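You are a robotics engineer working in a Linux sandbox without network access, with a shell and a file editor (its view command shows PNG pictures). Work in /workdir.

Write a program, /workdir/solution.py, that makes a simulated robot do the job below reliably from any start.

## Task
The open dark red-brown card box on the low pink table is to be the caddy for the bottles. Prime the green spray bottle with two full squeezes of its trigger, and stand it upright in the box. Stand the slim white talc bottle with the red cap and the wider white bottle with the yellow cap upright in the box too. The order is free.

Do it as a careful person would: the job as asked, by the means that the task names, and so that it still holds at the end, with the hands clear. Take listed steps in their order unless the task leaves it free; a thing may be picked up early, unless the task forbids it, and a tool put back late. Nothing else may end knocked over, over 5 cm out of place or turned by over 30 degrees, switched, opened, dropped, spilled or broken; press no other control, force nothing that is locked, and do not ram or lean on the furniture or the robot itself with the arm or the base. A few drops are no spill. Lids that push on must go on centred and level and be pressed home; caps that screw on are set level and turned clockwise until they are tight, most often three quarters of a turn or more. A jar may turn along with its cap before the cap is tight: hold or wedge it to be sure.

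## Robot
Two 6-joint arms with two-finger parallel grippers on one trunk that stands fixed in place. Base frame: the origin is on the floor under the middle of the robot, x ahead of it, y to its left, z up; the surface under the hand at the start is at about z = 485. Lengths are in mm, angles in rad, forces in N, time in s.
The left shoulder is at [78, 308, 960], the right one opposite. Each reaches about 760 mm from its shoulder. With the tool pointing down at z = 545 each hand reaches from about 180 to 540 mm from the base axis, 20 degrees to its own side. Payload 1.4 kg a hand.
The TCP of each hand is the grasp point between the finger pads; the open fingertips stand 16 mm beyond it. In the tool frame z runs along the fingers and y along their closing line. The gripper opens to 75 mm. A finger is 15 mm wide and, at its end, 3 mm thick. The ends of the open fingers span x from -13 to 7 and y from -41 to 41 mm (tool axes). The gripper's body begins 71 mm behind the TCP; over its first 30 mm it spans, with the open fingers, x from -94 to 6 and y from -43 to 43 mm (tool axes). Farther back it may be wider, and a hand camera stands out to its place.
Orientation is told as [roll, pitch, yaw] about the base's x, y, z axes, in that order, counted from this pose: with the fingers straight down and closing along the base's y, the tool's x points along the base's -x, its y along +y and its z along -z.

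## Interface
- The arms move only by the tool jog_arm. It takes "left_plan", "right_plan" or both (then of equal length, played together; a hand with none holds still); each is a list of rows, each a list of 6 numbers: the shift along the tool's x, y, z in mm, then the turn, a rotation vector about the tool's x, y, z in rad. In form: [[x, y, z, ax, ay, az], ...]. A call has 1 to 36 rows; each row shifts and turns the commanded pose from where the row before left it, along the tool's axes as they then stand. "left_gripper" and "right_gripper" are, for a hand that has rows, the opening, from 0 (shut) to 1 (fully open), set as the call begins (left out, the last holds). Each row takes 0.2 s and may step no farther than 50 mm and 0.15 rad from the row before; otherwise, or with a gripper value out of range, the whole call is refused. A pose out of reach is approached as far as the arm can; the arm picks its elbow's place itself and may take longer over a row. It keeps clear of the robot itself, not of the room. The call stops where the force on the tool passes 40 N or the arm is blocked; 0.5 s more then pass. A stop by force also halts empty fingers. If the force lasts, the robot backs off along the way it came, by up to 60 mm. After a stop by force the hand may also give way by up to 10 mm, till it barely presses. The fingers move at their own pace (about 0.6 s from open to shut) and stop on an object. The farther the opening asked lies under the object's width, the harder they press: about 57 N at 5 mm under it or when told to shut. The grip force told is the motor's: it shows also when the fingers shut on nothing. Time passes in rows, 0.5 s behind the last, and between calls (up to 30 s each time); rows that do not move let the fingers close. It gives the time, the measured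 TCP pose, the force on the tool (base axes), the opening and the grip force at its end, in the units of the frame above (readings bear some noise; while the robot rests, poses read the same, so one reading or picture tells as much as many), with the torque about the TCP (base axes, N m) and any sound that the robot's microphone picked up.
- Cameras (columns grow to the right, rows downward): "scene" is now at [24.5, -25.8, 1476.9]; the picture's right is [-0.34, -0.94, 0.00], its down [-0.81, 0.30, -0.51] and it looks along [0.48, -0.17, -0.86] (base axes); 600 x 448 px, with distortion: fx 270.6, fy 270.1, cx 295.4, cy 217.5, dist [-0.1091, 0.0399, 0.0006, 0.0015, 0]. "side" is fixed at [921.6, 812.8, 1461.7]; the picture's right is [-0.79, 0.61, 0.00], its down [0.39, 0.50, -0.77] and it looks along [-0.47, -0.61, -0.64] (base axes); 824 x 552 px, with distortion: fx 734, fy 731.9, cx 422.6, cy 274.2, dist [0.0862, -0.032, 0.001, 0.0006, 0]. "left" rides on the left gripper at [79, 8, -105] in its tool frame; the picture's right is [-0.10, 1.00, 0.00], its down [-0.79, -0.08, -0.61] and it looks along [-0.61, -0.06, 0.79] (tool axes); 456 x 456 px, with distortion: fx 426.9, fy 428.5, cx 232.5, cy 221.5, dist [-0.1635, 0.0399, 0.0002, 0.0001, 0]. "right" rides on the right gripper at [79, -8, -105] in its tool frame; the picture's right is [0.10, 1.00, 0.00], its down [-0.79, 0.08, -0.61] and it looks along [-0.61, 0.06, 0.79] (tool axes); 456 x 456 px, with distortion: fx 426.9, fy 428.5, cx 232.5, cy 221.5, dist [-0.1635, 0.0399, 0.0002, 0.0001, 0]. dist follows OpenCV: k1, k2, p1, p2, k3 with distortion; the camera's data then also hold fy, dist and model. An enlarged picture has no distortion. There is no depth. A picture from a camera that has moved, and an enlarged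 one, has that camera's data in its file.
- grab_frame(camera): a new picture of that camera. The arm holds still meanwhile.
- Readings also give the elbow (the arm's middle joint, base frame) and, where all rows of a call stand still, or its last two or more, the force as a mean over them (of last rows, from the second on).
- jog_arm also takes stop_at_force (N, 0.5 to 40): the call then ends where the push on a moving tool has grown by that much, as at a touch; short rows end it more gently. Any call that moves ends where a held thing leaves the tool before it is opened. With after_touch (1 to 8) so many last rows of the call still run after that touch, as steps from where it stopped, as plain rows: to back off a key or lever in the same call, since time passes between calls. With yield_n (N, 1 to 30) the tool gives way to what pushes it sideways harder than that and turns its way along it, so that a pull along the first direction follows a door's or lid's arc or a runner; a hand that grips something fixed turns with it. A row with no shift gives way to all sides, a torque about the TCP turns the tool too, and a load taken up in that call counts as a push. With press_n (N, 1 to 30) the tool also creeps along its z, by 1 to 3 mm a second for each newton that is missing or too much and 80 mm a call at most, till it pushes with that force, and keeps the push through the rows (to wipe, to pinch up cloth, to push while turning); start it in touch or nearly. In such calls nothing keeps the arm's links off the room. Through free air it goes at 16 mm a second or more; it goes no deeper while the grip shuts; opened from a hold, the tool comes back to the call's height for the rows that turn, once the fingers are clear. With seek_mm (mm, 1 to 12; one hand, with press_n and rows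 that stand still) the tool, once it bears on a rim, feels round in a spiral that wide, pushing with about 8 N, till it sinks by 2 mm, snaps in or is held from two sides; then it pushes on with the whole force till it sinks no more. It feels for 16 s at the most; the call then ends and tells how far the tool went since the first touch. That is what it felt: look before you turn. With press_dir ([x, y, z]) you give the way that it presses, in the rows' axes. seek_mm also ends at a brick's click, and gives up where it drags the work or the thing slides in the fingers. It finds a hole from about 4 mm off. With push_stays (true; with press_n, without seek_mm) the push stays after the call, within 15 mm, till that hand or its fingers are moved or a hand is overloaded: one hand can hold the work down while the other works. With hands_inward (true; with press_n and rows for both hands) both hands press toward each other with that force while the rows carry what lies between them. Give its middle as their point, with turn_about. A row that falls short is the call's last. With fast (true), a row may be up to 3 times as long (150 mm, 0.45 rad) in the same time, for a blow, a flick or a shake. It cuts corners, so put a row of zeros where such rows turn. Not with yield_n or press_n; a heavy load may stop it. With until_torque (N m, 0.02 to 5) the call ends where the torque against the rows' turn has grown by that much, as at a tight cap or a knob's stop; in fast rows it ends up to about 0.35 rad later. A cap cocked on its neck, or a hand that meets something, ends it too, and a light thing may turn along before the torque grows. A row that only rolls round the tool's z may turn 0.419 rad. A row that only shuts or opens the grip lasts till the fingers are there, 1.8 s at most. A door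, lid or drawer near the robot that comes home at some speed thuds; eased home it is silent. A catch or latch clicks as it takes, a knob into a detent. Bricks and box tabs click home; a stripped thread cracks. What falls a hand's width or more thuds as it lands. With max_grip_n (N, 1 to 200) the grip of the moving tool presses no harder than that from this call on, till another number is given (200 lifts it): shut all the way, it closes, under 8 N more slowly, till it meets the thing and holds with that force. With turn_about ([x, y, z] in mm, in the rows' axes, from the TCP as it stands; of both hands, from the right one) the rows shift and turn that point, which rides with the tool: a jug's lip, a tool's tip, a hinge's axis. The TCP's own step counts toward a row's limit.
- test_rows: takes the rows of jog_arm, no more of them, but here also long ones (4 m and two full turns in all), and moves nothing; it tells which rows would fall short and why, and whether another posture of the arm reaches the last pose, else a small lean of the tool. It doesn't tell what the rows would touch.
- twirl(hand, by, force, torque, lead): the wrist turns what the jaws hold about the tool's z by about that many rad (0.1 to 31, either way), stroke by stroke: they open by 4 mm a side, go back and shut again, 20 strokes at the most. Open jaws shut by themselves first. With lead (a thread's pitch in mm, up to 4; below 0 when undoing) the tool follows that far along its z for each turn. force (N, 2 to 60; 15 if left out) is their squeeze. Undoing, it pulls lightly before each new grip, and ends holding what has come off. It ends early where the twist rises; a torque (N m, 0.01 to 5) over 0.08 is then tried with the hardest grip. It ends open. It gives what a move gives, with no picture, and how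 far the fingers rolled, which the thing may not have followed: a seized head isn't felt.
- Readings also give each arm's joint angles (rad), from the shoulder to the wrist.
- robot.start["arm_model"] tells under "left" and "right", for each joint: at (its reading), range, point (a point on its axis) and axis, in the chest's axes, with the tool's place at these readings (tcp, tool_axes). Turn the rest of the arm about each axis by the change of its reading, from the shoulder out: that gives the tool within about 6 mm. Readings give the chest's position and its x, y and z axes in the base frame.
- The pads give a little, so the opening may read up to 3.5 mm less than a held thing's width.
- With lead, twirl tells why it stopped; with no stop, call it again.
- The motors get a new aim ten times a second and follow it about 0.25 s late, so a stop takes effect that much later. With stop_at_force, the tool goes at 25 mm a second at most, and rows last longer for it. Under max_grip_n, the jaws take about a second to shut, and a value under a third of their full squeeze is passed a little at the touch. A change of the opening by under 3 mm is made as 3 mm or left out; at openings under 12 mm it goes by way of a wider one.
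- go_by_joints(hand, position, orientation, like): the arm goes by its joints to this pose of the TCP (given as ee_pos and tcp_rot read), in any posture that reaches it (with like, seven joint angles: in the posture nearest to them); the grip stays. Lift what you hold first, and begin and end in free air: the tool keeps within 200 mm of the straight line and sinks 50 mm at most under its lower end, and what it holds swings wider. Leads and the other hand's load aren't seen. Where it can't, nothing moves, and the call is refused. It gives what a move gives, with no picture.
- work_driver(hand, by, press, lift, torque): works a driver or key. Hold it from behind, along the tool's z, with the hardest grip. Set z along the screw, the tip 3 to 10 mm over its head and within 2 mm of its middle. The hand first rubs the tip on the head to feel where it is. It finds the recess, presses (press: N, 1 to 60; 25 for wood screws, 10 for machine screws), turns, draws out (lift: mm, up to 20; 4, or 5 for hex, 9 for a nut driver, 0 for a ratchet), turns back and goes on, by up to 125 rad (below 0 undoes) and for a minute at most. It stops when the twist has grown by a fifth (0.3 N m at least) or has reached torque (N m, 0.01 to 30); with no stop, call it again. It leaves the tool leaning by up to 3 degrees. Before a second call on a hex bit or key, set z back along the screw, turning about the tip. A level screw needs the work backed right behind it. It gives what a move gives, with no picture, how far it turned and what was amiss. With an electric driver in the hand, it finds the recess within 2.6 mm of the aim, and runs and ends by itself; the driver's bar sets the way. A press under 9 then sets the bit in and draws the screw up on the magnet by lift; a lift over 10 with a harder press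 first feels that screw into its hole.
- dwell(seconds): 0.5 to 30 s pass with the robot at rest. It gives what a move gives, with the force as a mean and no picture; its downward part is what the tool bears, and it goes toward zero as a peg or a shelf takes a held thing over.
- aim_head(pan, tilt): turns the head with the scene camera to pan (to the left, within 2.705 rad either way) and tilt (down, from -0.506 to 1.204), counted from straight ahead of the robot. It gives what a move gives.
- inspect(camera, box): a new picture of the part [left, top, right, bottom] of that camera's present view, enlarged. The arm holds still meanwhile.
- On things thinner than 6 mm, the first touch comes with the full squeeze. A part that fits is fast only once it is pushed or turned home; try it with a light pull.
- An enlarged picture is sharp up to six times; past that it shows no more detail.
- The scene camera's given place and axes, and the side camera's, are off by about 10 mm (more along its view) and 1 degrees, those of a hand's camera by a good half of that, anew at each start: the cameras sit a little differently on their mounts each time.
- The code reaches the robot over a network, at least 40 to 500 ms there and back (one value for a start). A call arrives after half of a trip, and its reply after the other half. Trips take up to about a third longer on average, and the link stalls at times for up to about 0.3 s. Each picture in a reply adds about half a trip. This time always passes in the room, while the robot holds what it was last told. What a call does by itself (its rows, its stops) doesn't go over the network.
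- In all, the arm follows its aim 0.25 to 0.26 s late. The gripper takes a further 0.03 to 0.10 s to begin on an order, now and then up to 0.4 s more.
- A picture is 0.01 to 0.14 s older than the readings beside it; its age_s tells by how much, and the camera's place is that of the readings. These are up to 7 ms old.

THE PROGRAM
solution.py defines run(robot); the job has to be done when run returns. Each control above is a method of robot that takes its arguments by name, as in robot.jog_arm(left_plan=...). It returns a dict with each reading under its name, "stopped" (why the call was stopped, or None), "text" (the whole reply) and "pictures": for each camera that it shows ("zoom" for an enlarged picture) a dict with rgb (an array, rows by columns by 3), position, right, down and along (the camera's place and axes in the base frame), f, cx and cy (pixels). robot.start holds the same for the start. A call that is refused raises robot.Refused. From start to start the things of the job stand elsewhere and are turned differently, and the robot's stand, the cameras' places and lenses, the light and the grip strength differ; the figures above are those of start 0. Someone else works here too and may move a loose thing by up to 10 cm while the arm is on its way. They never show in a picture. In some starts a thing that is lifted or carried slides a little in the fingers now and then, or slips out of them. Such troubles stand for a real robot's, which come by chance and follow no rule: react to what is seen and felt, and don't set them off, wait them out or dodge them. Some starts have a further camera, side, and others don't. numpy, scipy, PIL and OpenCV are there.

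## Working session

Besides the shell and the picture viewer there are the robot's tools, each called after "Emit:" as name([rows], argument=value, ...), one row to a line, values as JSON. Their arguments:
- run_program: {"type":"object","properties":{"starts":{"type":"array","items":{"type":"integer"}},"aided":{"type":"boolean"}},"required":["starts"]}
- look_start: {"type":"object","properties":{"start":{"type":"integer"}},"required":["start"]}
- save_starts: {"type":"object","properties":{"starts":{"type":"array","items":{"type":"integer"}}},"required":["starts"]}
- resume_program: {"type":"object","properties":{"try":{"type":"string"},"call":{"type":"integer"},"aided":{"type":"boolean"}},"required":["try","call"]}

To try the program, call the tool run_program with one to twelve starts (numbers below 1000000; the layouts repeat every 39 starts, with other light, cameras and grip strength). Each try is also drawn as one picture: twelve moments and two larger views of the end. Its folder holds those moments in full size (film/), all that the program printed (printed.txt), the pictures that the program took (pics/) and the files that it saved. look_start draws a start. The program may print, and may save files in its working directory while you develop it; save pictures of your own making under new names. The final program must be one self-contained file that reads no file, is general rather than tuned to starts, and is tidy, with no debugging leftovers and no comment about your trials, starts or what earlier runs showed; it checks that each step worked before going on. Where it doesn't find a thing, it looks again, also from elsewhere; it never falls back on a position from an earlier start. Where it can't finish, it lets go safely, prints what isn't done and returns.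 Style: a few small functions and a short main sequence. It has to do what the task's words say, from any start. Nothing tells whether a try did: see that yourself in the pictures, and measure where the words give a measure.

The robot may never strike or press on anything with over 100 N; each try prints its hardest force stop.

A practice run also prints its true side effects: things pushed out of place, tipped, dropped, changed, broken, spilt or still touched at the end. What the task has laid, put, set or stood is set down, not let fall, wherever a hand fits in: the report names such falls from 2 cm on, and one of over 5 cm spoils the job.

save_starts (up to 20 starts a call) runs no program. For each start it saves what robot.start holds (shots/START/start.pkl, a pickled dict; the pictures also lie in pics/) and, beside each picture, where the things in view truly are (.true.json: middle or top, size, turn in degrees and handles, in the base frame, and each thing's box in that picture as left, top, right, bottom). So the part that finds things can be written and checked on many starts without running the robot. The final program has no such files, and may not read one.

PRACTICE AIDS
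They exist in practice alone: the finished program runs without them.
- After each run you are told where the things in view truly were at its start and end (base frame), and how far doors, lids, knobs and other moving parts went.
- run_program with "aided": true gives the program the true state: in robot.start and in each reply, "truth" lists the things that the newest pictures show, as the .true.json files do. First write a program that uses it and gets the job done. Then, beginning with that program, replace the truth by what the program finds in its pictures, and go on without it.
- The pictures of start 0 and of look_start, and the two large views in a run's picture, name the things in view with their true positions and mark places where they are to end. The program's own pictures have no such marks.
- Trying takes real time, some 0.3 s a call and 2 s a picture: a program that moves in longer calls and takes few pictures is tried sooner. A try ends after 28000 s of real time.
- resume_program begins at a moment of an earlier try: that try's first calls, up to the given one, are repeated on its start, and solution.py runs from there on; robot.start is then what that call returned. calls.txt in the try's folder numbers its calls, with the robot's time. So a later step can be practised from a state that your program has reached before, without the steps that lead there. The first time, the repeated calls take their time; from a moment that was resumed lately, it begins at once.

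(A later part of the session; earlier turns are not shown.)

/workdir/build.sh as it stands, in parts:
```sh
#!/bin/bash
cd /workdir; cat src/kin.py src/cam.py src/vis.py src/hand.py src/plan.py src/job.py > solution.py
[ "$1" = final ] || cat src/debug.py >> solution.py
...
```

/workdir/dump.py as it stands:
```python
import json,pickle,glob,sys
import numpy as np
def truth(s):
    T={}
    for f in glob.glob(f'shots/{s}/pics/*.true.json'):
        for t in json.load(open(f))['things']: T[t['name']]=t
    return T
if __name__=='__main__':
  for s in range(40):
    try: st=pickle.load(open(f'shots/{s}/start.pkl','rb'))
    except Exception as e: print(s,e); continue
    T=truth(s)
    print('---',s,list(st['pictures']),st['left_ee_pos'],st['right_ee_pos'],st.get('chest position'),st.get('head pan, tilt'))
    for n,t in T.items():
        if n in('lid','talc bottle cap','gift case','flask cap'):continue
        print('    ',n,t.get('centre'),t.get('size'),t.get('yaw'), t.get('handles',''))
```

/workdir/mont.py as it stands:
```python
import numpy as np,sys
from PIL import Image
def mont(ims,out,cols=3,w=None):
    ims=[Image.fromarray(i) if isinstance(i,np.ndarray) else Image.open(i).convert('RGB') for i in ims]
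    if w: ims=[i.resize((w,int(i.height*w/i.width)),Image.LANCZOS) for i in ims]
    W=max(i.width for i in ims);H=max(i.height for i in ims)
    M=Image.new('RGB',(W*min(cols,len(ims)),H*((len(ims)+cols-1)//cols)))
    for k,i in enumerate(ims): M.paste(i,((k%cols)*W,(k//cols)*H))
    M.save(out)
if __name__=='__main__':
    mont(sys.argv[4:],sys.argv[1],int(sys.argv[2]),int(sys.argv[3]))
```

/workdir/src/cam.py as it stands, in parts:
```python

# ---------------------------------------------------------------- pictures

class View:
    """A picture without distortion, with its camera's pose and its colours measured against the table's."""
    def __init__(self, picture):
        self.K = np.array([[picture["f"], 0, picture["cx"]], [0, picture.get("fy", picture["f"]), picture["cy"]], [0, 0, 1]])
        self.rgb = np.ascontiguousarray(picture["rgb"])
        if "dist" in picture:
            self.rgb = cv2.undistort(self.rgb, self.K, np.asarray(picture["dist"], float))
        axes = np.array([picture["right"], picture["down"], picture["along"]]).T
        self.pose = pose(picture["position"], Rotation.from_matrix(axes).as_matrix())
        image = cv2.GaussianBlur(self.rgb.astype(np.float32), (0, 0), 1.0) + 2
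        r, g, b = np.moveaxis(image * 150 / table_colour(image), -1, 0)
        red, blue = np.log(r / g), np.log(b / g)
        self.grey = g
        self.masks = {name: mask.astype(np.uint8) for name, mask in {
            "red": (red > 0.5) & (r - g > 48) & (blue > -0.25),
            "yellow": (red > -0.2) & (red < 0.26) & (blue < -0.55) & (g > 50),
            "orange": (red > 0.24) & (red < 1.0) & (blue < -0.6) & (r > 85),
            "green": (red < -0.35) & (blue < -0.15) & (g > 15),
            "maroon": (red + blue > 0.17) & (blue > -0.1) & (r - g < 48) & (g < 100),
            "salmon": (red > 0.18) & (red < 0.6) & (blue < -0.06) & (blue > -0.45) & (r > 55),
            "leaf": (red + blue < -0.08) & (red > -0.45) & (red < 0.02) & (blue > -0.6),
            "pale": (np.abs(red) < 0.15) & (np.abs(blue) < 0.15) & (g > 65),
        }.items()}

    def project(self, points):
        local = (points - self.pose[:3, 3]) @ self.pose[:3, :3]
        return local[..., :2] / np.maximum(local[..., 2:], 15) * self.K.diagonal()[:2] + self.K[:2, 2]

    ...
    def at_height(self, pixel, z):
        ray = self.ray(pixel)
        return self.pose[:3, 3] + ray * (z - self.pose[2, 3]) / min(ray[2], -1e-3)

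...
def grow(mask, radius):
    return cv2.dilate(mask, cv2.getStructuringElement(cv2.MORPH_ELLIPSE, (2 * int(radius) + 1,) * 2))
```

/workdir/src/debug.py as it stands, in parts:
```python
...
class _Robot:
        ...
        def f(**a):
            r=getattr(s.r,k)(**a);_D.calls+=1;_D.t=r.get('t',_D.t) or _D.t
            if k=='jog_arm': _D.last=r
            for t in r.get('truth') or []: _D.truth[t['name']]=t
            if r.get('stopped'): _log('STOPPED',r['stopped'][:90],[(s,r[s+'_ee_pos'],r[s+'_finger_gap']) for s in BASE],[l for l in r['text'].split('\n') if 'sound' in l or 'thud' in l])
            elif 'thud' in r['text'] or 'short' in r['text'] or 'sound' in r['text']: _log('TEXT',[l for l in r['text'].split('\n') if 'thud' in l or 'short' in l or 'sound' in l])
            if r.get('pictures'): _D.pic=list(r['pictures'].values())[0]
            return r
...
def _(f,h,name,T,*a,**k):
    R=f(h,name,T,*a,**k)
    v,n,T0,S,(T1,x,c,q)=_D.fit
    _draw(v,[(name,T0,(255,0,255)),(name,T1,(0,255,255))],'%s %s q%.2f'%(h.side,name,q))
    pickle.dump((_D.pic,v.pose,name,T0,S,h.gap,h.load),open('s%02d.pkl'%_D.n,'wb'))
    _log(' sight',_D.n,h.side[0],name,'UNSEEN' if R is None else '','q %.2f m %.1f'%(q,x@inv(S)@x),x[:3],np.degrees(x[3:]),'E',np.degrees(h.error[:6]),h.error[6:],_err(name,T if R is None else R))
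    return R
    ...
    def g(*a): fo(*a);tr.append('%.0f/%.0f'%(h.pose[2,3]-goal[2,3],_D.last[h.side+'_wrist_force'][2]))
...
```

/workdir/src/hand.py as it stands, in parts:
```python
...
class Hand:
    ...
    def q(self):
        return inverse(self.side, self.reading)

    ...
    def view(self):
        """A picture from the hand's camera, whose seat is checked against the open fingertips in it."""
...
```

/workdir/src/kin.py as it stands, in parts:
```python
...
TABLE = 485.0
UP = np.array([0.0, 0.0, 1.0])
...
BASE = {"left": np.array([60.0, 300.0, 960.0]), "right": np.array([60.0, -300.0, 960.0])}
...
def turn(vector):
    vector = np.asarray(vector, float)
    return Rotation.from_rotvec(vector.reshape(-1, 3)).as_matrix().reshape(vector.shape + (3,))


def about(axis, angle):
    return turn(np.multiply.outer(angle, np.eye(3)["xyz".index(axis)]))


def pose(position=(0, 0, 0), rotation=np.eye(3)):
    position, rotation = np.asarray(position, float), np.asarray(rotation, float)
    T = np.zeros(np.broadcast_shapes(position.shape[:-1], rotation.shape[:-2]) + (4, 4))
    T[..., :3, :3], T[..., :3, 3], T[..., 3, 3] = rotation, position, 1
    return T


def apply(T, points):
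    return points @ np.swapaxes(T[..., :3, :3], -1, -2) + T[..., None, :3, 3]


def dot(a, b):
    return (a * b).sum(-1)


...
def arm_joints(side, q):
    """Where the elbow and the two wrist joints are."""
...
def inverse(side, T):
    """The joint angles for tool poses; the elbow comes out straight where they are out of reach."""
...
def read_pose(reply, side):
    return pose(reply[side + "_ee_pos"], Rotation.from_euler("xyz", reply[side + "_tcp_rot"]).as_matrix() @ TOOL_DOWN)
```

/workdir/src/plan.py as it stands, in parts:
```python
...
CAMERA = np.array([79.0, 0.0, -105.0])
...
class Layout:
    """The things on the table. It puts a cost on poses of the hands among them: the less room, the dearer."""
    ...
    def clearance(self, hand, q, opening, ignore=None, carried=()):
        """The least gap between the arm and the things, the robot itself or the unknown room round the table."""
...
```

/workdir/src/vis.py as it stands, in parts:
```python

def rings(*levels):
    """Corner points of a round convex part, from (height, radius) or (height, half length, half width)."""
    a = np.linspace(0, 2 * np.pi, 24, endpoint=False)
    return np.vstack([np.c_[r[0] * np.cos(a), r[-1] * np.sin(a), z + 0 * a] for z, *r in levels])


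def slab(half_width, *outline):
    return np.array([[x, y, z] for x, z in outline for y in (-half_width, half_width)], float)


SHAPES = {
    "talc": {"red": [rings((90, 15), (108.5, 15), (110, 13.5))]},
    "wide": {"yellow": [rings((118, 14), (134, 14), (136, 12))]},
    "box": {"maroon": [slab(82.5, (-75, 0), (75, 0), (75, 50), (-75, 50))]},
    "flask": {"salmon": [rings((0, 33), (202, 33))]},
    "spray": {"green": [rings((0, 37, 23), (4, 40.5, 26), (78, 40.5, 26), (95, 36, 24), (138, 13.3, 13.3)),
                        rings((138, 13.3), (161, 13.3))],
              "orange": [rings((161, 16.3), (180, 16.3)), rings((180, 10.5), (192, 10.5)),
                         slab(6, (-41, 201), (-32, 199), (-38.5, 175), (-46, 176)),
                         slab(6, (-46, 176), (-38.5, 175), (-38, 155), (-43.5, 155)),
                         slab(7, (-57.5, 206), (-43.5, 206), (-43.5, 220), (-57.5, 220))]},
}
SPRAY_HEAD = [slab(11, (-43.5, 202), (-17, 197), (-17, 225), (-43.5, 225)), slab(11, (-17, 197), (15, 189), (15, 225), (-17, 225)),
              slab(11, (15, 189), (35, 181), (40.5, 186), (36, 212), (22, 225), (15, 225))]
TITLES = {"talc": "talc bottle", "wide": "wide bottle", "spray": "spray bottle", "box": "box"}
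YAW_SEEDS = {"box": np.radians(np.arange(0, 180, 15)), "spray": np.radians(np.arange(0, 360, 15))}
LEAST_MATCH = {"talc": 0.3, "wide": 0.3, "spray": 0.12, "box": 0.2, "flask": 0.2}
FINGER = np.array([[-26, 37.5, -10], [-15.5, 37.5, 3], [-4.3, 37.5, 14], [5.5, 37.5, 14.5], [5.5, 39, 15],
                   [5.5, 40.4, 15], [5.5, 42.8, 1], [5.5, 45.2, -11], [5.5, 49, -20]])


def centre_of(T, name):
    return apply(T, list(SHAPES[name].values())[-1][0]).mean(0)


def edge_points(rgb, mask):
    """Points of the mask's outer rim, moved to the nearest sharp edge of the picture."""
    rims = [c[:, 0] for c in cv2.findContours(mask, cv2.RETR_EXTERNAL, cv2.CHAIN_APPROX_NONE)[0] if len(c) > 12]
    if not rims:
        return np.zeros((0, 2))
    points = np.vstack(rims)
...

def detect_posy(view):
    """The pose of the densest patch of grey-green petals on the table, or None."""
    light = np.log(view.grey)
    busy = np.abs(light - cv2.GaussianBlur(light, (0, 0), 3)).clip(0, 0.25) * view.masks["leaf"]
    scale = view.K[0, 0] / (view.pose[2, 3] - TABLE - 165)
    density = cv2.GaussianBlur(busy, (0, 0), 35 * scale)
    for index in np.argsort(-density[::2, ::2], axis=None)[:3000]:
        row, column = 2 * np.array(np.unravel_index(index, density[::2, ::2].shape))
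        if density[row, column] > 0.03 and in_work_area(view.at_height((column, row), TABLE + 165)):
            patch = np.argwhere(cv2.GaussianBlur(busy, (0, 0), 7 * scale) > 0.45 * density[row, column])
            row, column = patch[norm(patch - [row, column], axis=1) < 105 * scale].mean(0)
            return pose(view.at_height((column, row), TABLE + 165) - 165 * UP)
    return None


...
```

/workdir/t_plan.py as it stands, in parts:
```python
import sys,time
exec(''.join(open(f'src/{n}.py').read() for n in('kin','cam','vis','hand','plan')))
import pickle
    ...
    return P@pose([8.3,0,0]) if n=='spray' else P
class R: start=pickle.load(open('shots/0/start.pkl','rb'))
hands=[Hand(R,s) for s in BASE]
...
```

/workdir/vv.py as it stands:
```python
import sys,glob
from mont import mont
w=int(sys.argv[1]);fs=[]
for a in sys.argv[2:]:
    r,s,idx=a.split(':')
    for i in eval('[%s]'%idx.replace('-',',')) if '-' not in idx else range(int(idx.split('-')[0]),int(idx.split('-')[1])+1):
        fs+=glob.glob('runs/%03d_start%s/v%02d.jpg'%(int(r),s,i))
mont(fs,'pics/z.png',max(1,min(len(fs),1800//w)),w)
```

```bash
cd /workdir; cat > t_x.py <<'E'
exec(open('t_plan.py').read().split("if __name__")[0])
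import glob,re
P=Layout(hands,{},[(0,0),(2000,2000),(2000,-2000)])
for r in ('011_start6','011_start22','011_start4','011_start1'):
    L=open('runs/%s/log.txt'%r).read().split('\n');n=0
    for a,b in zip(L,L[1:]):
        m=re.search(r'sight (\d+) (\w)',b)
        if "robot's body" in a and m and n<3:
            n+=1
            pic=pickle.load(open('runs/%s/s%02d.pkl'%(r,int(m[1])),'rb'))[0];h=hands[m[2]=='r'];T=View(pic).pose@inv(h.camera);q=inverse(h.side,T)
            print(r,m[1],h.side,str(q.round(2).tolist()),T[:3,3].round(),[p.round() for p in arm_joints(h.side,q)],'cam',apply(T,CAMERA[None])[0].round(),P.clearance(h,q[None],75).round())
E
python t_x.py; python vv.py 450 11:22:33-36; sed -n '/ 217 /,/ 305 /p' runs/011_start22/log.txt | grep -v TEXT | cut -c1-200
```

```text
011_start6 5 right [0.12, -0.33, 2.47, 1.22, 0.1, 1.2] [ 159. -231.  903.] [array([  -5., -308., 1210.]), array([ 232., -280., 1129.]), array([ 216., -282., 1057.])] cam [ 148. -168. 1018.] [-59.]
011_start6 14 right [0.97, 0.43, 2.02, 0.65, -0.52, 1.45] [288. -47. 810.] [array([ 134., -193., 1200.]), array([ 249.,  -26., 1050.]), array([251., -23., 976.])] cam [183.  11. 862.] [-7.]
011_start22 35 right [0.63, 0.99, 1.08, 1.19, 0.01, -0.14] [397. -61. 807.] [array([ 255., -159., 1105.]), array([ 452.,  -15., 1041.]), array([445., -20., 967.])] cam [ 351. -109.  920.] [165.]
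011_start22 36 left [-1.06, 0.54, 2.38, -0.53, 0.42, -0.46] [299. -22. 762.] [array([ 137.,  164., 1186.]), array([192.,  66., 961.]), array([217.,  23., 906.])] cam [181.  34. 774.] [13.]
011_start22 37 left [-0.35, 1.61, 0.65, 1.17, -0.86, -1.26] [437.   1. 700.] [array([327., 204., 949.]), array([541., 127., 840.]), array([521., 134., 769.])] cam [459.  26. 827.] [187.]
011_start4 59 left [-0.79, 0.62, 2.52, -0.4, -0.52, 0.88] [235.  49. 703.] [array([ 182.,  177., 1175.]), array([226., 134., 930.]), array([246., 113., 862.])] cam [260. 173. 739.] [25.]
011_start4 68 left [-0.77, 0.62, 2.52, -0.4, -0.53, 0.9] [236.  52. 703.] [array([ 184.,  179., 1175.]), array([227., 137., 930.]), array([247., 117., 862.])] cam [262. 176. 738.] [26.]
011_start4 73 left [-0.78, 0.61, 2.53, -0.4, -0.53, 0.91] [237.  51. 706.] [array([ 182.,  180., 1177.]), array([226., 137., 932.]), array([247., 117., 864.])] cam [263. 175. 741.] [26.]
011_start1 72 right [1.01, 0.92, 2.27, -1.14, -1.14, 0.5] [396. -34. 762.] [array([ 183., -106., 1120.]), array([209., -65., 872.]), array([244., -10., 838.])] cam [281.  -9. 705.] [15.]
011_start1 78 right [1.02, 0.9, 2.27, -1.1, -1.16, 0.51] [392. -31. 767.] [array([ 178., -106., 1124.]), array([206., -60., 877.]), array([239.,  -5., 842.])] cam [276.  -6. 709.] [11.]
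011_start1 84 right [1.03, 0.93, 2.22, -1.01, -1.19, 0.55] [392. -29. 758.] [array([ 179., -102., 1119.]), array([209., -51., 873.]), array([241.,   2., 834.])] cam [276.  -2. 701.] [13.]
 248   373 note 34 |box [672. -83.] err [ 12.1 -14.6] yaw 3 |posy [ 492. -203.] err [  8.2 -15.3] |talc [625. -51.] err [ 16.6 -13.9] |wide [ 663. -106.] err [ 19.1 -15.1] MISSING ['spray']
 273   409  sight 35 r spray  q 0.70 m 3.3 [ -2.1 -13.1   6.2] [-1.6  1.2  0.2] E [-0.3  0.1 -0.1  1.9 -1.2 -2.2] [13.2 -5.9 -3.6] err [  5.1 -12.9] yaw -2
 273   409 STEP prime spray l t-55 h106 z167
 280   427  sight 36 l spray  q 0.73 m 1.8 [-0.2  8.7 -1.7] [-0.4  0.6 -1. ] E [ 0.4  0.  -0.4  1.3 -3.5  3.8] [18.6  2.1 -1.7] err [ 5.8 -9. ] yaw -3
 305   488  sight 37 l spray  q 0.37 m 0.8 [3.4 1.2 4.9] [-0.6  0.1  0.6] E [ 0.2  0.2 -0.3  1.1 -3.   3.5] [17.6  1.4 -2. ] err [ 6.7 -8.1] yaw -3
```

View /workdir/pics/z.png

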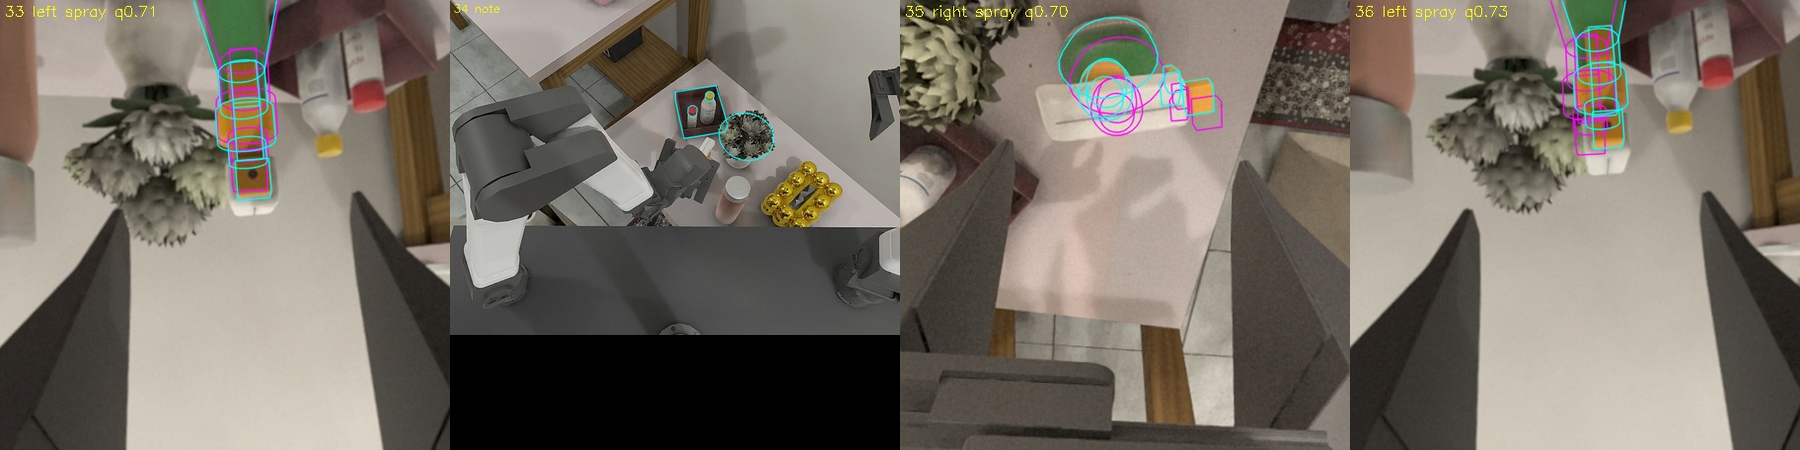

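```bash
cd /workdir; sed -n '/ 337 /,/ 359 /p' runs/011_start1/log.txt | grep -v TEXT | cut -c1-200; python vv.py 450 11:1:63-66 10:38:8-11
```

```text
 337   483 note 61 |box [616.  49.] err [-6.3 25.7] yaw -0 |posy [ 514. -205.] err [-11.2  25.9] |spray [458.  -1.] err [-3.6 21.6] yaw 0 |talc [572.  -4.] err [-2.9 24.4] |wide [593.  92.] err [-1.1 
 337   483 STEP prime spray r t78 h-64 z156
 339   489  sight 62 r spray  q 0.53 m 2.7 [-0.5  4.4 -2.8] [ 1.3 -1.5  0.3] E [ 0.6  0.3  0.9  0.7 -0.7 -2.6] [ 5.9 22.9  1.2] err [-5.3 22.3] yaw 1
 342   496  sight 63 r spray  q 0.49 m 3.8 [-3.3  5.3  3.2] [-0.2  0.1 10. ] E [ 0.5  0.4  0.8  0.6 -0.4 -2.5] [ 6.  22.5  0.5] err [-9.9 26.7] yaw 11
 348   503  sight 64 r spray  q 0.35 m 2.8 [ 2.2 -4.7 -0.9] [-1.3  0.2  8.1] E [ 0.4  0.4  0.8  0.4 -0.4 -2.1] [ 5.2 22.8  0.5] err [-8.9 23.5] yaw 19
 350   506  at [ 0.4 -0.8 -0.5]
 356   513  grip 31.4 30.1 trig -0.0
 359   517 TROUBLE the trigger wasn't pressed home: the fingers stopped 31 mm apart
```

View /workdir/pics/z.png

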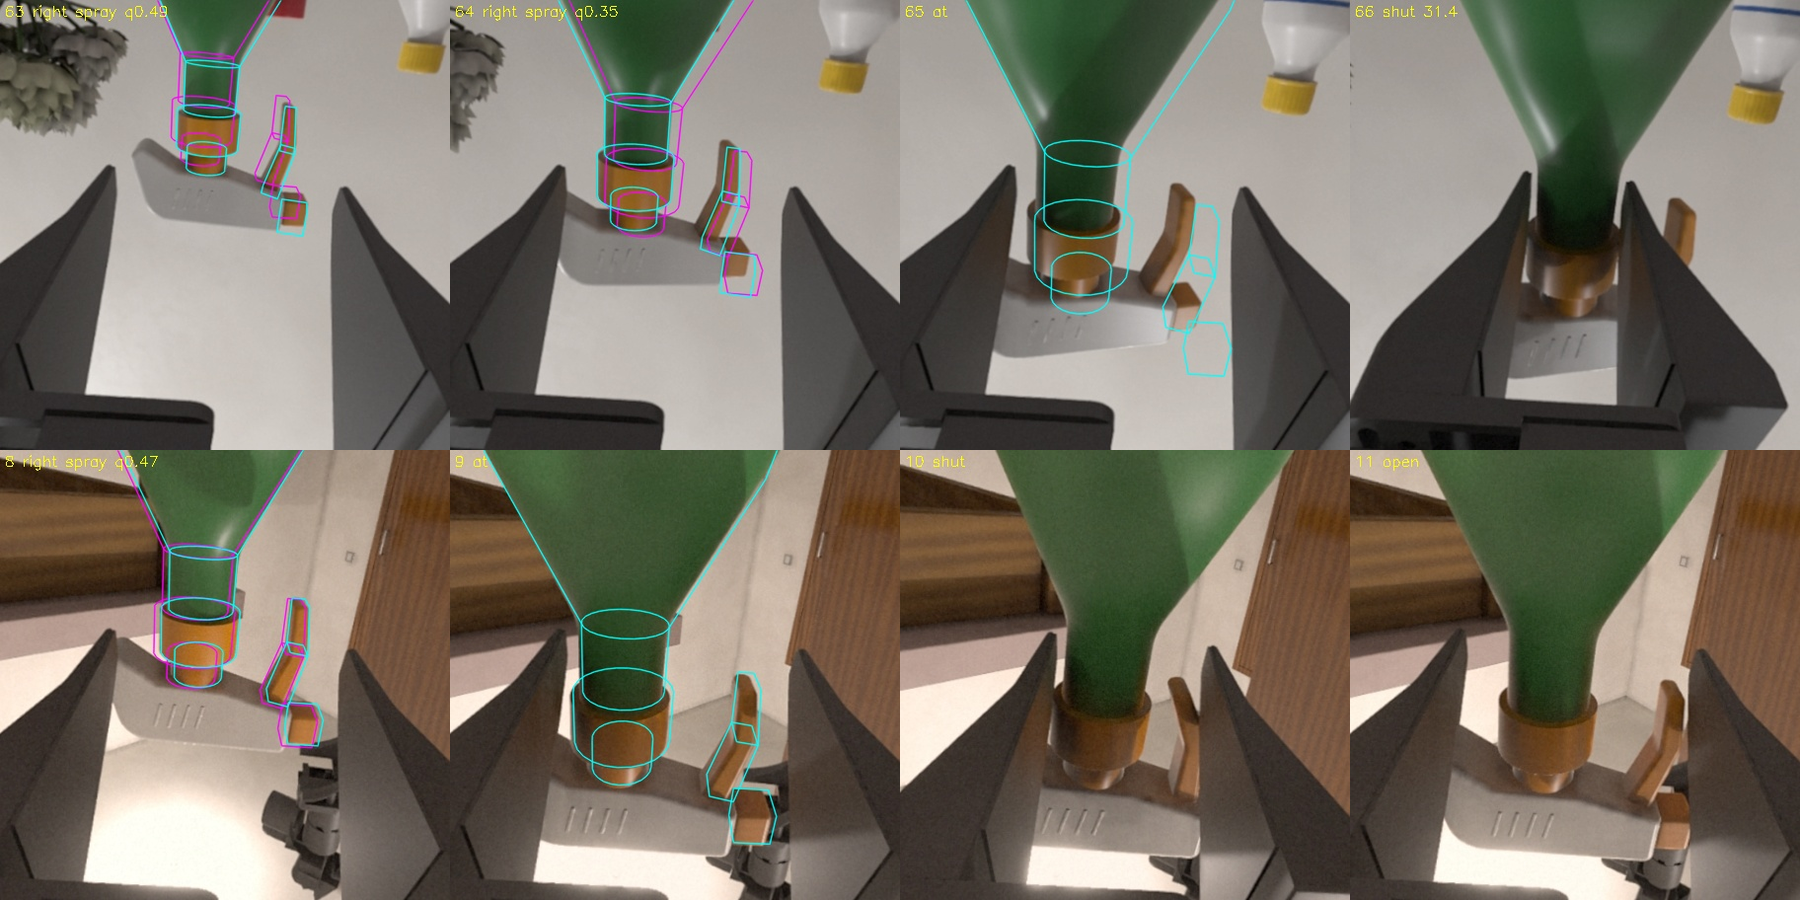

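```bash
cd /workdir; cp -r src old/src_b; python - <<'E'
s=open('src/vis.py').read()
tail=s[s.index('def detect_posy'):]
head='''

def rings(*levels):
    """Corner points of a round convex part, from (height, radius) or (height, half length, half width)."""
    a = np.linspace(0, 2 * np.pi, 24, endpoint=False)
    return np.vstack([np.c_[r[0] * np.cos(a), r[-1] * np.sin(a), z + 0 * a] for z, *r in levels])


def slab(half_width, *outline):
    return np.array([[x, y, z] for x, z in outline for y in (-half_width, half_width)], float)


# Each thing as convex parts with their colours; the first part is the one by which it is spotted.
SHAPES = {
    "talc": [("red", rings((90, 15), (108.5, 15), (110, 13.5))), ("white", rings((0, 14), (2, 15), (90, 15)))],
    "wide": [("yellow", rings((118, 14), (134, 14), (136, 12))), ("white", rings((110, 11), (118, 11))),
             ("white", rings((0, 22), (3, 24), (84, 24), (94, 21), (110, 11)))],
    "box": [("maroon", slab(82.5, (-75, 0), (75, 0), (75, 50), (-75, 50)))],
    "flask": [("salmon", rings((0, 33), (190, 33))), ("white", rings((190, 33), (202, 31), (234, 30.5)))],
    "spray": [("green", rings((0, 37, 23), (4, 40.5, 26), (78, 40.5, 26), (95, 36, 24), (138, 13.3, 13.3))),
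              ("green", rings((138, 13.3), (161, 13.3))),
              ("orange", rings((161, 16.3), (180, 16.3))), ("orange", rings((180, 10.5), (192, 10.5))),
              ("orange", slab(6, (-41, 201), (-32, 199), (-38.5, 175), (-46, 176))),
              ("orange", slab(6, (-46, 176), (-38.5, 175), (-38, 155), (-43.5, 155))),
              ("orange", slab(7, (-57.5, 206), (-43.5, 206), (-43.5, 220), (-57.5, 220))),
              ("white", slab(11, (-43.5, 202), (-17, 197), (-17, 225), (-43.5, 225))),
              ("white", slab(11, (-17, 197), (15, 189), (15, 225), (-17, 225))),
              ("white", slab(11, (15, 189), (35, 181), (40.5, 186), (36, 212), (22, 225), (15, 225)))],
}
TITLES = {"talc": "talc bottle", "wide": "wide bottle", "spray": "spray bottle", "box": "box"}
LYING_HEIGHT = {"talc": 15, "wide": 24, "spray": 26}
ROUND = ("talc", "wide", "flask")
LEAST_MATCH = 0.3
FINGER = np.array([[-26, 37.5, -10], [-15.5, 37.5, 3], [-4.3, 37.5, 14], [5.5, 37.5, 14.5], [5.5, 39, 15],
                   [5.5, 40.4, 15], [5.5, 42.8, 1], [5.5, 45.2, -11], [5.5, 49, -20]])

Fit = namedtuple("Fit", "pose move spread match")


def centre_of(T, name):
    return apply(T, np.vstack([part for _, part in SHAPES[name]])).mean(0)


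def upright(T):
    return T[2, 2] > 0.97


def outline(view, corners):
    """Those corners of a convex part that lie on its outline, in their order."""
    return corners[cv2.convexHull(view.project(corners).astype(np.float32), returnPoints=False)[:, 0]]


def fill(image, view, corners, value=1):
    return cv2.fillConvexPoly(image, view.project(outline(view, corners)).round().astype(np.int32), int(value))


def paint(view, name, T):
    """For each pixel, the number of the thing's colour that should show there."""
    labels = np.zeros_like(view.hidden)
    for colour, part in sorted(SHAPES[name], key=lambda entry: -norm(apply(T, entry[1]).mean(0) - view.pose[:3, 3])):
        fill(labels, view, apply(T, part), 1 + list(view.masks).index(colour))
    return labels


def sample(image, pixels):
    pixels = pixels.astype(np.float32)
    return cv2.remap(image, pixels[..., 0], pixels[..., 1], cv2.INTER_LINEAR, borderMode=cv2.BORDER_REPLICATE)


def rim(view, name, T):
    """Points on the visible outlines of the thing's colours, with their normals in the picture and their colours."""
    points, normals, colours = [], [], []
    for colour, part in SHAPES[name]:
        corners = outline(view, apply(T, part))
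        sides = np.roll(view.project(corners), -1, 0) - view.project(corners)
        ends = np.r_[0, norm(sides, axis=1).cumsum()]
        side, share = np.divmod(np.interp(np.arange(0, ends[-1], 3), ends, np.arange(len(ends))), 1)
        side = side.astype(int) % len(sides)
        points.append(corners[side] + share[:, None] * (np.roll(corners, -1, 0) - corners)[side])
        normals.append(sides[side, ::-1] * [1, -1] / (norm(sides[side], axis=1, keepdims=True) + 1e-9))
        colours += [list(view.masks).index(colour)] * len(side)
    points, normals, colours = np.vstack(points), np.vstack(normals), np.array(colours)
    pixels, labels = view.project(points), paint(view, name, T)
    inner, outer = ((pixels + way * normals).round().astype(int).clip(0, np.array(labels.shape[::-1]) - 1).T[::-1] for way in (-2, 2))
    shown = (labels[tuple(inner)] == colours + 1) & (labels[tuple(outer)] != colours + 1) & (view.hidden[tuple(outer)] == 0)
    return points[shown], normals[shown], colours[shown]


def edges(view, pixels, normals, colours, steps):
    """For each rim point and each step along its normal, how much it looks like the edge of that colour."""
    def across(image, way, aside=0):
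        return sample(image, (pixels + aside * normals[:, ::-1] * [1, -1])[:, None] + (steps + way)[:, None] * normals[:, None])

    change = norm(sum(across(view.tones, 1.2, aside) - across(view.tones, -1.2, aside) for aside in (-2, 0, 2)), axis=2) / 3
    peak = change >= np.maximum(np.roll(change, 1, 1), np.roll(change, -1, 1))
    inside, outside = np.zeros((2,) + change.shape)
    for index, (colour, mask) in enumerate(view.masks.items()):
        if (own := colours == index).any():
            inside[own] = np.maximum(across(mask, -2), across(mask, -3.5))[own]
            outside[own] = across(mask, 3)[own] * (colour != "white")
    return peak * change ** 2 / (change ** 2 + 0.06 ** 2) * (0.15 + 0.85 * inside) * (1 - 0.6 * outside)


def align(view, name, T, reach):
    """The shift across the view, by reach at most, at which the thing's colours match best."""
    depth = max(view.depth(centre_of(T, name)), 50)
    pad = int(np.clip(reach * view.K[0, 0] / depth / 2, 1, 110))
    score, labels = np.zeros((2 * pad + 1,) * 2, np.float32), paint(view, name, T)[::2, ::2]
    for index, (colour, mask) in enumerate(view.masks.items()):
        inside = (labels == index + 1).astype(np.uint8)
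        if colour != "white" and inside.any():
            x, y, width, height = cv2.boundingRect(grow(inside, 3))
            template = (2.0 * inside - grow(inside, 3))[y:y + height, x:x + width] / np.sqrt(inside.sum() + 10)
            window = np.pad(mask[::2, ::2], pad)[y:y + height + 2 * pad, x:x + width + 2 * pad]
            score += cv2.matchTemplate(window.astype(np.float32), template.astype(np.float32), cv2.TM_CCORR)
    away = np.linspace(-1, 1, 2 * pad + 1) ** 2
    where = cv2.minMaxLoc((score + 0.01) * (1 - 0.15 * (away + away[:, None])))[3]
    return view.pose[:3, :2] @ (2.0 * (np.array(where) - pad)) * depth / view.K[0, 0]


def fit(view, name, T, spread, shift, rounds=((5, 4, 3), (3, 2, 1.5), (1.5, 1.2, 1.2))):
    """Move the thing until its outline lies on edges of the picture; spread is the covariance of that move.

    Gives the pose, the move (shift and turn about the thing's centre), its covariance and how well it all matches.
    """
    centre, move = centre_of(T, name), np.r_[shift, 0, 0, 0]
    grain = max(1, 0.6 * view.K[0, 0] / max(view.depth(centre), 50))

    def moved():
        return pose(centre + move[:3], turn(move[3:])) @ pose(-centre) @ T

    for tolerances in grain * np.array(rounds):
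        points, normals, colours = rim(view, name, moved())
        if len(points) < 12:
            return Fit(T, move, spread, 0.0)
        pixels, steps, first = view.project(points), np.arange(-4, 4, 0.2) * tolerances[0], move
        evidence = edges(view, pixels, normals, colours, steps)
        white = colours == list(view.masks).index("white")
        share = np.where(white, 1 / (white.sum() + 20), 1 / ((~white).sum() + 20))
        share /= share.sum()
        nudges = [axis for axis in np.eye(3)] + [np.cross(axis, points - centre - move[:3]) for axis in np.eye(3)]
        J = np.stack([dot(view.project(points + 1e-3 * nudge) - pixels, normals) / 1e-3 for nudge in nudges], 1)
        for tolerance in np.repeat(tolerances, 2):
            offsets = steps - (J @ (move - first))[:, None]
            votes = evidence * np.exp(-0.5 * (offsets / tolerance) ** 2)
            weights = min(len(points) / 3, 30) * share / (votes.sum(1) + 0.2) / grain ** 2
            information = J.T @ (J * (weights * votes.sum(1))[:, None]) + inv(spread)
            move = move + np.linalg.solve(information, J.T @ (weights * dot(votes, offsets)) - np.linalg.solve(spread, move))
    return Fit(moved(), move, inv(information), share @ votes.max(1))


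def track(view, name, T, spread):
    """The fit of a thing that is expected at T, begun there and where its colours are, whichever is better."""
    shifts = np.zeros(3), align(view, name, T, 4 * np.sqrt(spread[:3, :3].diagonal().max()))
    return max((fit(view, name, T, spread, shift) for shift in shifts),
               key=lambda found: found.match - found.move @ inv(spread) @ found.move / 200)


def in_work_area(point):
    return 40 < point[0] < 800 and abs(point[1]) < 540


def stances(name):
    """Ways in which the thing can stand, lean or lie on the table, with its foot at the origin."""
    yaws = np.radians(np.arange(0, 360, 15))
    poses = list(pose(TABLE * UP, about("z", yaws[:1 if name in ROUND else 12 if name == "box" else None])))
    for lean in np.radians([] if name not in LYING_HEIGHT else [90, 70, 45] if name in ROUND else [90, -90, 70, -70]):
        poses += list(pose((TABLE + LYING_HEIGHT[name] * abs(np.sin(lean))) * UP, about("z", yaws) @ about("x", lean)))
    return poses


def detect(view, name, choice):
    """The best fit of the thing in one of these stances anywhere in the view, as far off as its size says, or None."""
    colour, part = SHAPES[name][0]
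    count, labels = cv2.connectedComponents(grow(view.masks[colour], 3))
    seeds = []
    for pixels in (np.argwhere((labels == label) & (view.masks[colour] > 0))[:, ::-1] for label in range(1, count)):
        for stance in choice if len(pixels) > 20 else ():
            middle = apply(stance, part).mean(0)
            T = pose(view.at_height(pixels.mean(0), middle[2]) - middle) @ stance
            area = cv2.contourArea(view.project(outline(view, apply(T, part))).astype(np.float32))
            if in_work_area(T[:3, 3]) and 0.12 * area < len(pixels) < 2 * area:
                ray, lean = (T[:3, 3] - view.pose[:3, 3]) * 0.02, 0.004 if upright(T) else 0.1
                spread = np.diag([30, 30, 1, lean, lean, 0.2]) ** 2
                spread[:3, :3] += np.outer(ray, ray)
                shift = align(view, name, T, 30)
                seeds.append((fit(view, name, T, spread, shift, [(3,)]).match, T, spread, shift))
    fits = [fit(view, name, *seed[1:]) for seed in sorted(seeds, key=lambda seed: -seed[0])[:6]]
    return max((found for found in fits if on_table(view, name, found.pose)), key=lambda found: found.match, default=None)


def on_table(view, name, T):
    """Whether the table or the box shows round the thing."""
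    inside = (paint(view, name, T) > 0).astype(np.uint8)
    border = grow(inside, 8) - inside
    return ((view.masks["pale"] | view.masks["maroon"]) * border).sum() > 0.3 * border.sum()


def locate(view, name):
    """The thing's pose on the table, or None."""
    if name == "posy":
        return detect_posy(view)
    found = detect(view, name, [T for T in stances(name) if upright(T)])
    if found is None or found.match < 0.6:
        fallen = detect(view, name, [T for T in stances(name) if not upright(T)])
        found = fallen if fallen and (found is None or fallen.match > found.match + 0.08) else found
    if found is None or found.match < LEAST_MATCH:
        return None
    centre = centre_of(found.pose, name)
    return resting(pose(view.at_height(view.project(centre), centre[2] - lowest(found.pose, name) + TABLE) - centre) @ found.pose, name)


def lowest(T, name):
    return min(apply(T, part)[:, 2].min() for _, part in SHAPES[name])


def resting(T, name):
    """The pose set on the table, and plumb if it nearly is, about the thing's middle."""
    centre = centre_of(T, name)
    if upright(T):
        T = pose(centre, turn(np.cross(T[:3, 2], UP))) @ pose(-centre) @ T
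    return pose((TABLE - lowest(T, name)) * UP) @ T


'''
open('src/vis.py','w').write(head+tail)
s=open('src/cam.py').read()
s=s.replace('''        self.grey = g
''','''        tones = np.log(cv2.GaussianBlur(self.rgb.astype(np.float32), (0, 0), 0.8) + 15)
        self.grey, self.tones = g, tones @ np.float32([[0.3, 1.2, 0], [0.5, -1.2, -1], [0.2, 0, 1]])
        self.hidden = np.pad(np.zeros(np.array(g.shape) - 10, np.uint8), 5, constant_values=1)
''').replace('''            "pale":''','''            "white": (np.abs(red) < 0.2) & (np.abs(blue) < 0.25) & (g > 35),
            "pale":''')
open('src/cam.py','w').write(s)
E
cat > t_fit.py <<'E'
import sys,time,glob,pickle,re
exec(''.join(open(f'src/{n}.py').read() for n in('kin','cam','vis')))
from mont import mont
np.set_printoptions(suppress=True,linewidth=200,precision=1)
JAW=np.vstack([FINGER,[[-80,37.5,-71],[5.5,37.5,-71],[5.5,62,-71]]])
def load(f):
    pic,vp,name,T0,S,gap,ld=pickle.load(open(f,'rb'))[:7];v=View(pic);v.pose=vp
    side=open(f.rsplit('/',1)[0]+'/log.txt').read();side=re.search(r'sight %d (\w)'%int(f.rsplit('/s',1)[1][:-4]),side)[1]
    cam=CAMS[side];tool=vp@inv(cam)
    for m in (1,-1): fill(v.hidden,v,apply(tool,(JAW-[0,(75-gap)/2,0])*[1,m,1]))
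    v.hidden[400:]=1
    v.hidden=grow(v.hidden,7)
    return v,name,T0,S
st=pickle.load(open('shots/0/start.pkl','rb'));CAMS={s[0]:inv(read_pose(st,s))@View(st['pictures'][s]).pose for s in BASE}
def show(v,name,T,tag,T0=None):
    im=(255*(v.rgb/255.)**.75).astype(np.uint8);im=cv2.resize(im,None,fx=2,fy=2)
    for TT,c in ((T0,(255,0,255)),(T,(0,255,255))):
        if TT is not None:
            for p in v.project(rim(v,name,TT)[0]): cv2.circle(im,tuple((2*p+.5).round().astype(int).tolist()),2 if TT is T else 1,c,-1)
    cv2.putText(im,tag,(4,36),0,1.1,(255,255,0),2);return im
if __name__=='__main__':
    ims=[]
    for a in sys.argv[2:]:
        r,s,idx=a.split(':')
        for i in eval('[%s]'%idx):
            v,name,T0,S=load('runs/%03d_start%s/s%02d.pkl'%(int(r),s,i));t=time.time();F=track(v,name,T0,S)
            print(a[:6],i,name,'q %.2f m %.1f'%(F.match,F.move@inv(S)@F.move),F.move[:3],np.degrees(F.move[3:]),'%.2fs'%(time.time()-t))
            ims.append(show(v,name,F.pose,'%s %d q%.2f'%(s,i,F.match),T0))
    w=int(sys.argv[1]);mont(ims,'pics/z.png',1800//w,w)
E
export OMP_NUM_THREADS=1; python t_fit.py 450 11:12:4,7,6 11:7:19 11:1:63,64,27 11:22:38,51 11:4:43,47,14
```

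```text
11:12: 4 flask q 0.38 m 11.0 [-9.7 21.3 -9.1] [ 2.6 -1.7  0.8] 0.02s
11:12: 7 wide q 0.74 m 1.3 [-3.5  1.7  0.3] [0.1 1.4 0. ] 0.03s
11:12: 6 wide q 0.80 m 1.1 [-2.1  0.7  2.3] [ 1.   0.8 -0.3] 0.02s
11:7:1 19 wide q 0.60 m 7.5 [ 4.2  1.1 -0.6] [-0.9  3.5  0.2] 0.03s
11:1:6 63 spray q 0.53 m 2.7 [4.3 0.9 2.6] [-1.9  1.1  5.2] 0.05s
11:1:6 64 spray q 0.55 m 2.4 [ 8.6 -7.1 -0.7] [-0.7  0.5 -6.2] 0.05s
11:1:6 27 spray q 0.46 m 0.3 [-1.8 -0.8  1.3] [-0.1 -0.2 -0.3] 0.04s
11:22: 38 spray q 0.40 m 2.1 [0.4 1.  1.3] [-0.8  1.3  2.8] 0.06s
11:22: 51 spray q 0.39 m 1.6 [-1.3 -1.9 -2.9] [-0.5  0.5  1.7] 0.06s
11:4:4 43 talc q 0.58 m 1.7 [ 7.   0.9 -1. ] [ 0.7 -1.2 -0.1] 0.02s
11:4:4 47 talc q 0.37 m 18.3 [-18.2  11.5 -12.9] [ 1.4 -0.9 -0.3] 0.02s
11:4:4 14 box q 0.42 m 0.7 [-3.5  3.6 -0.7] [ 0.2  0.3 -1.6] 0.01s
```

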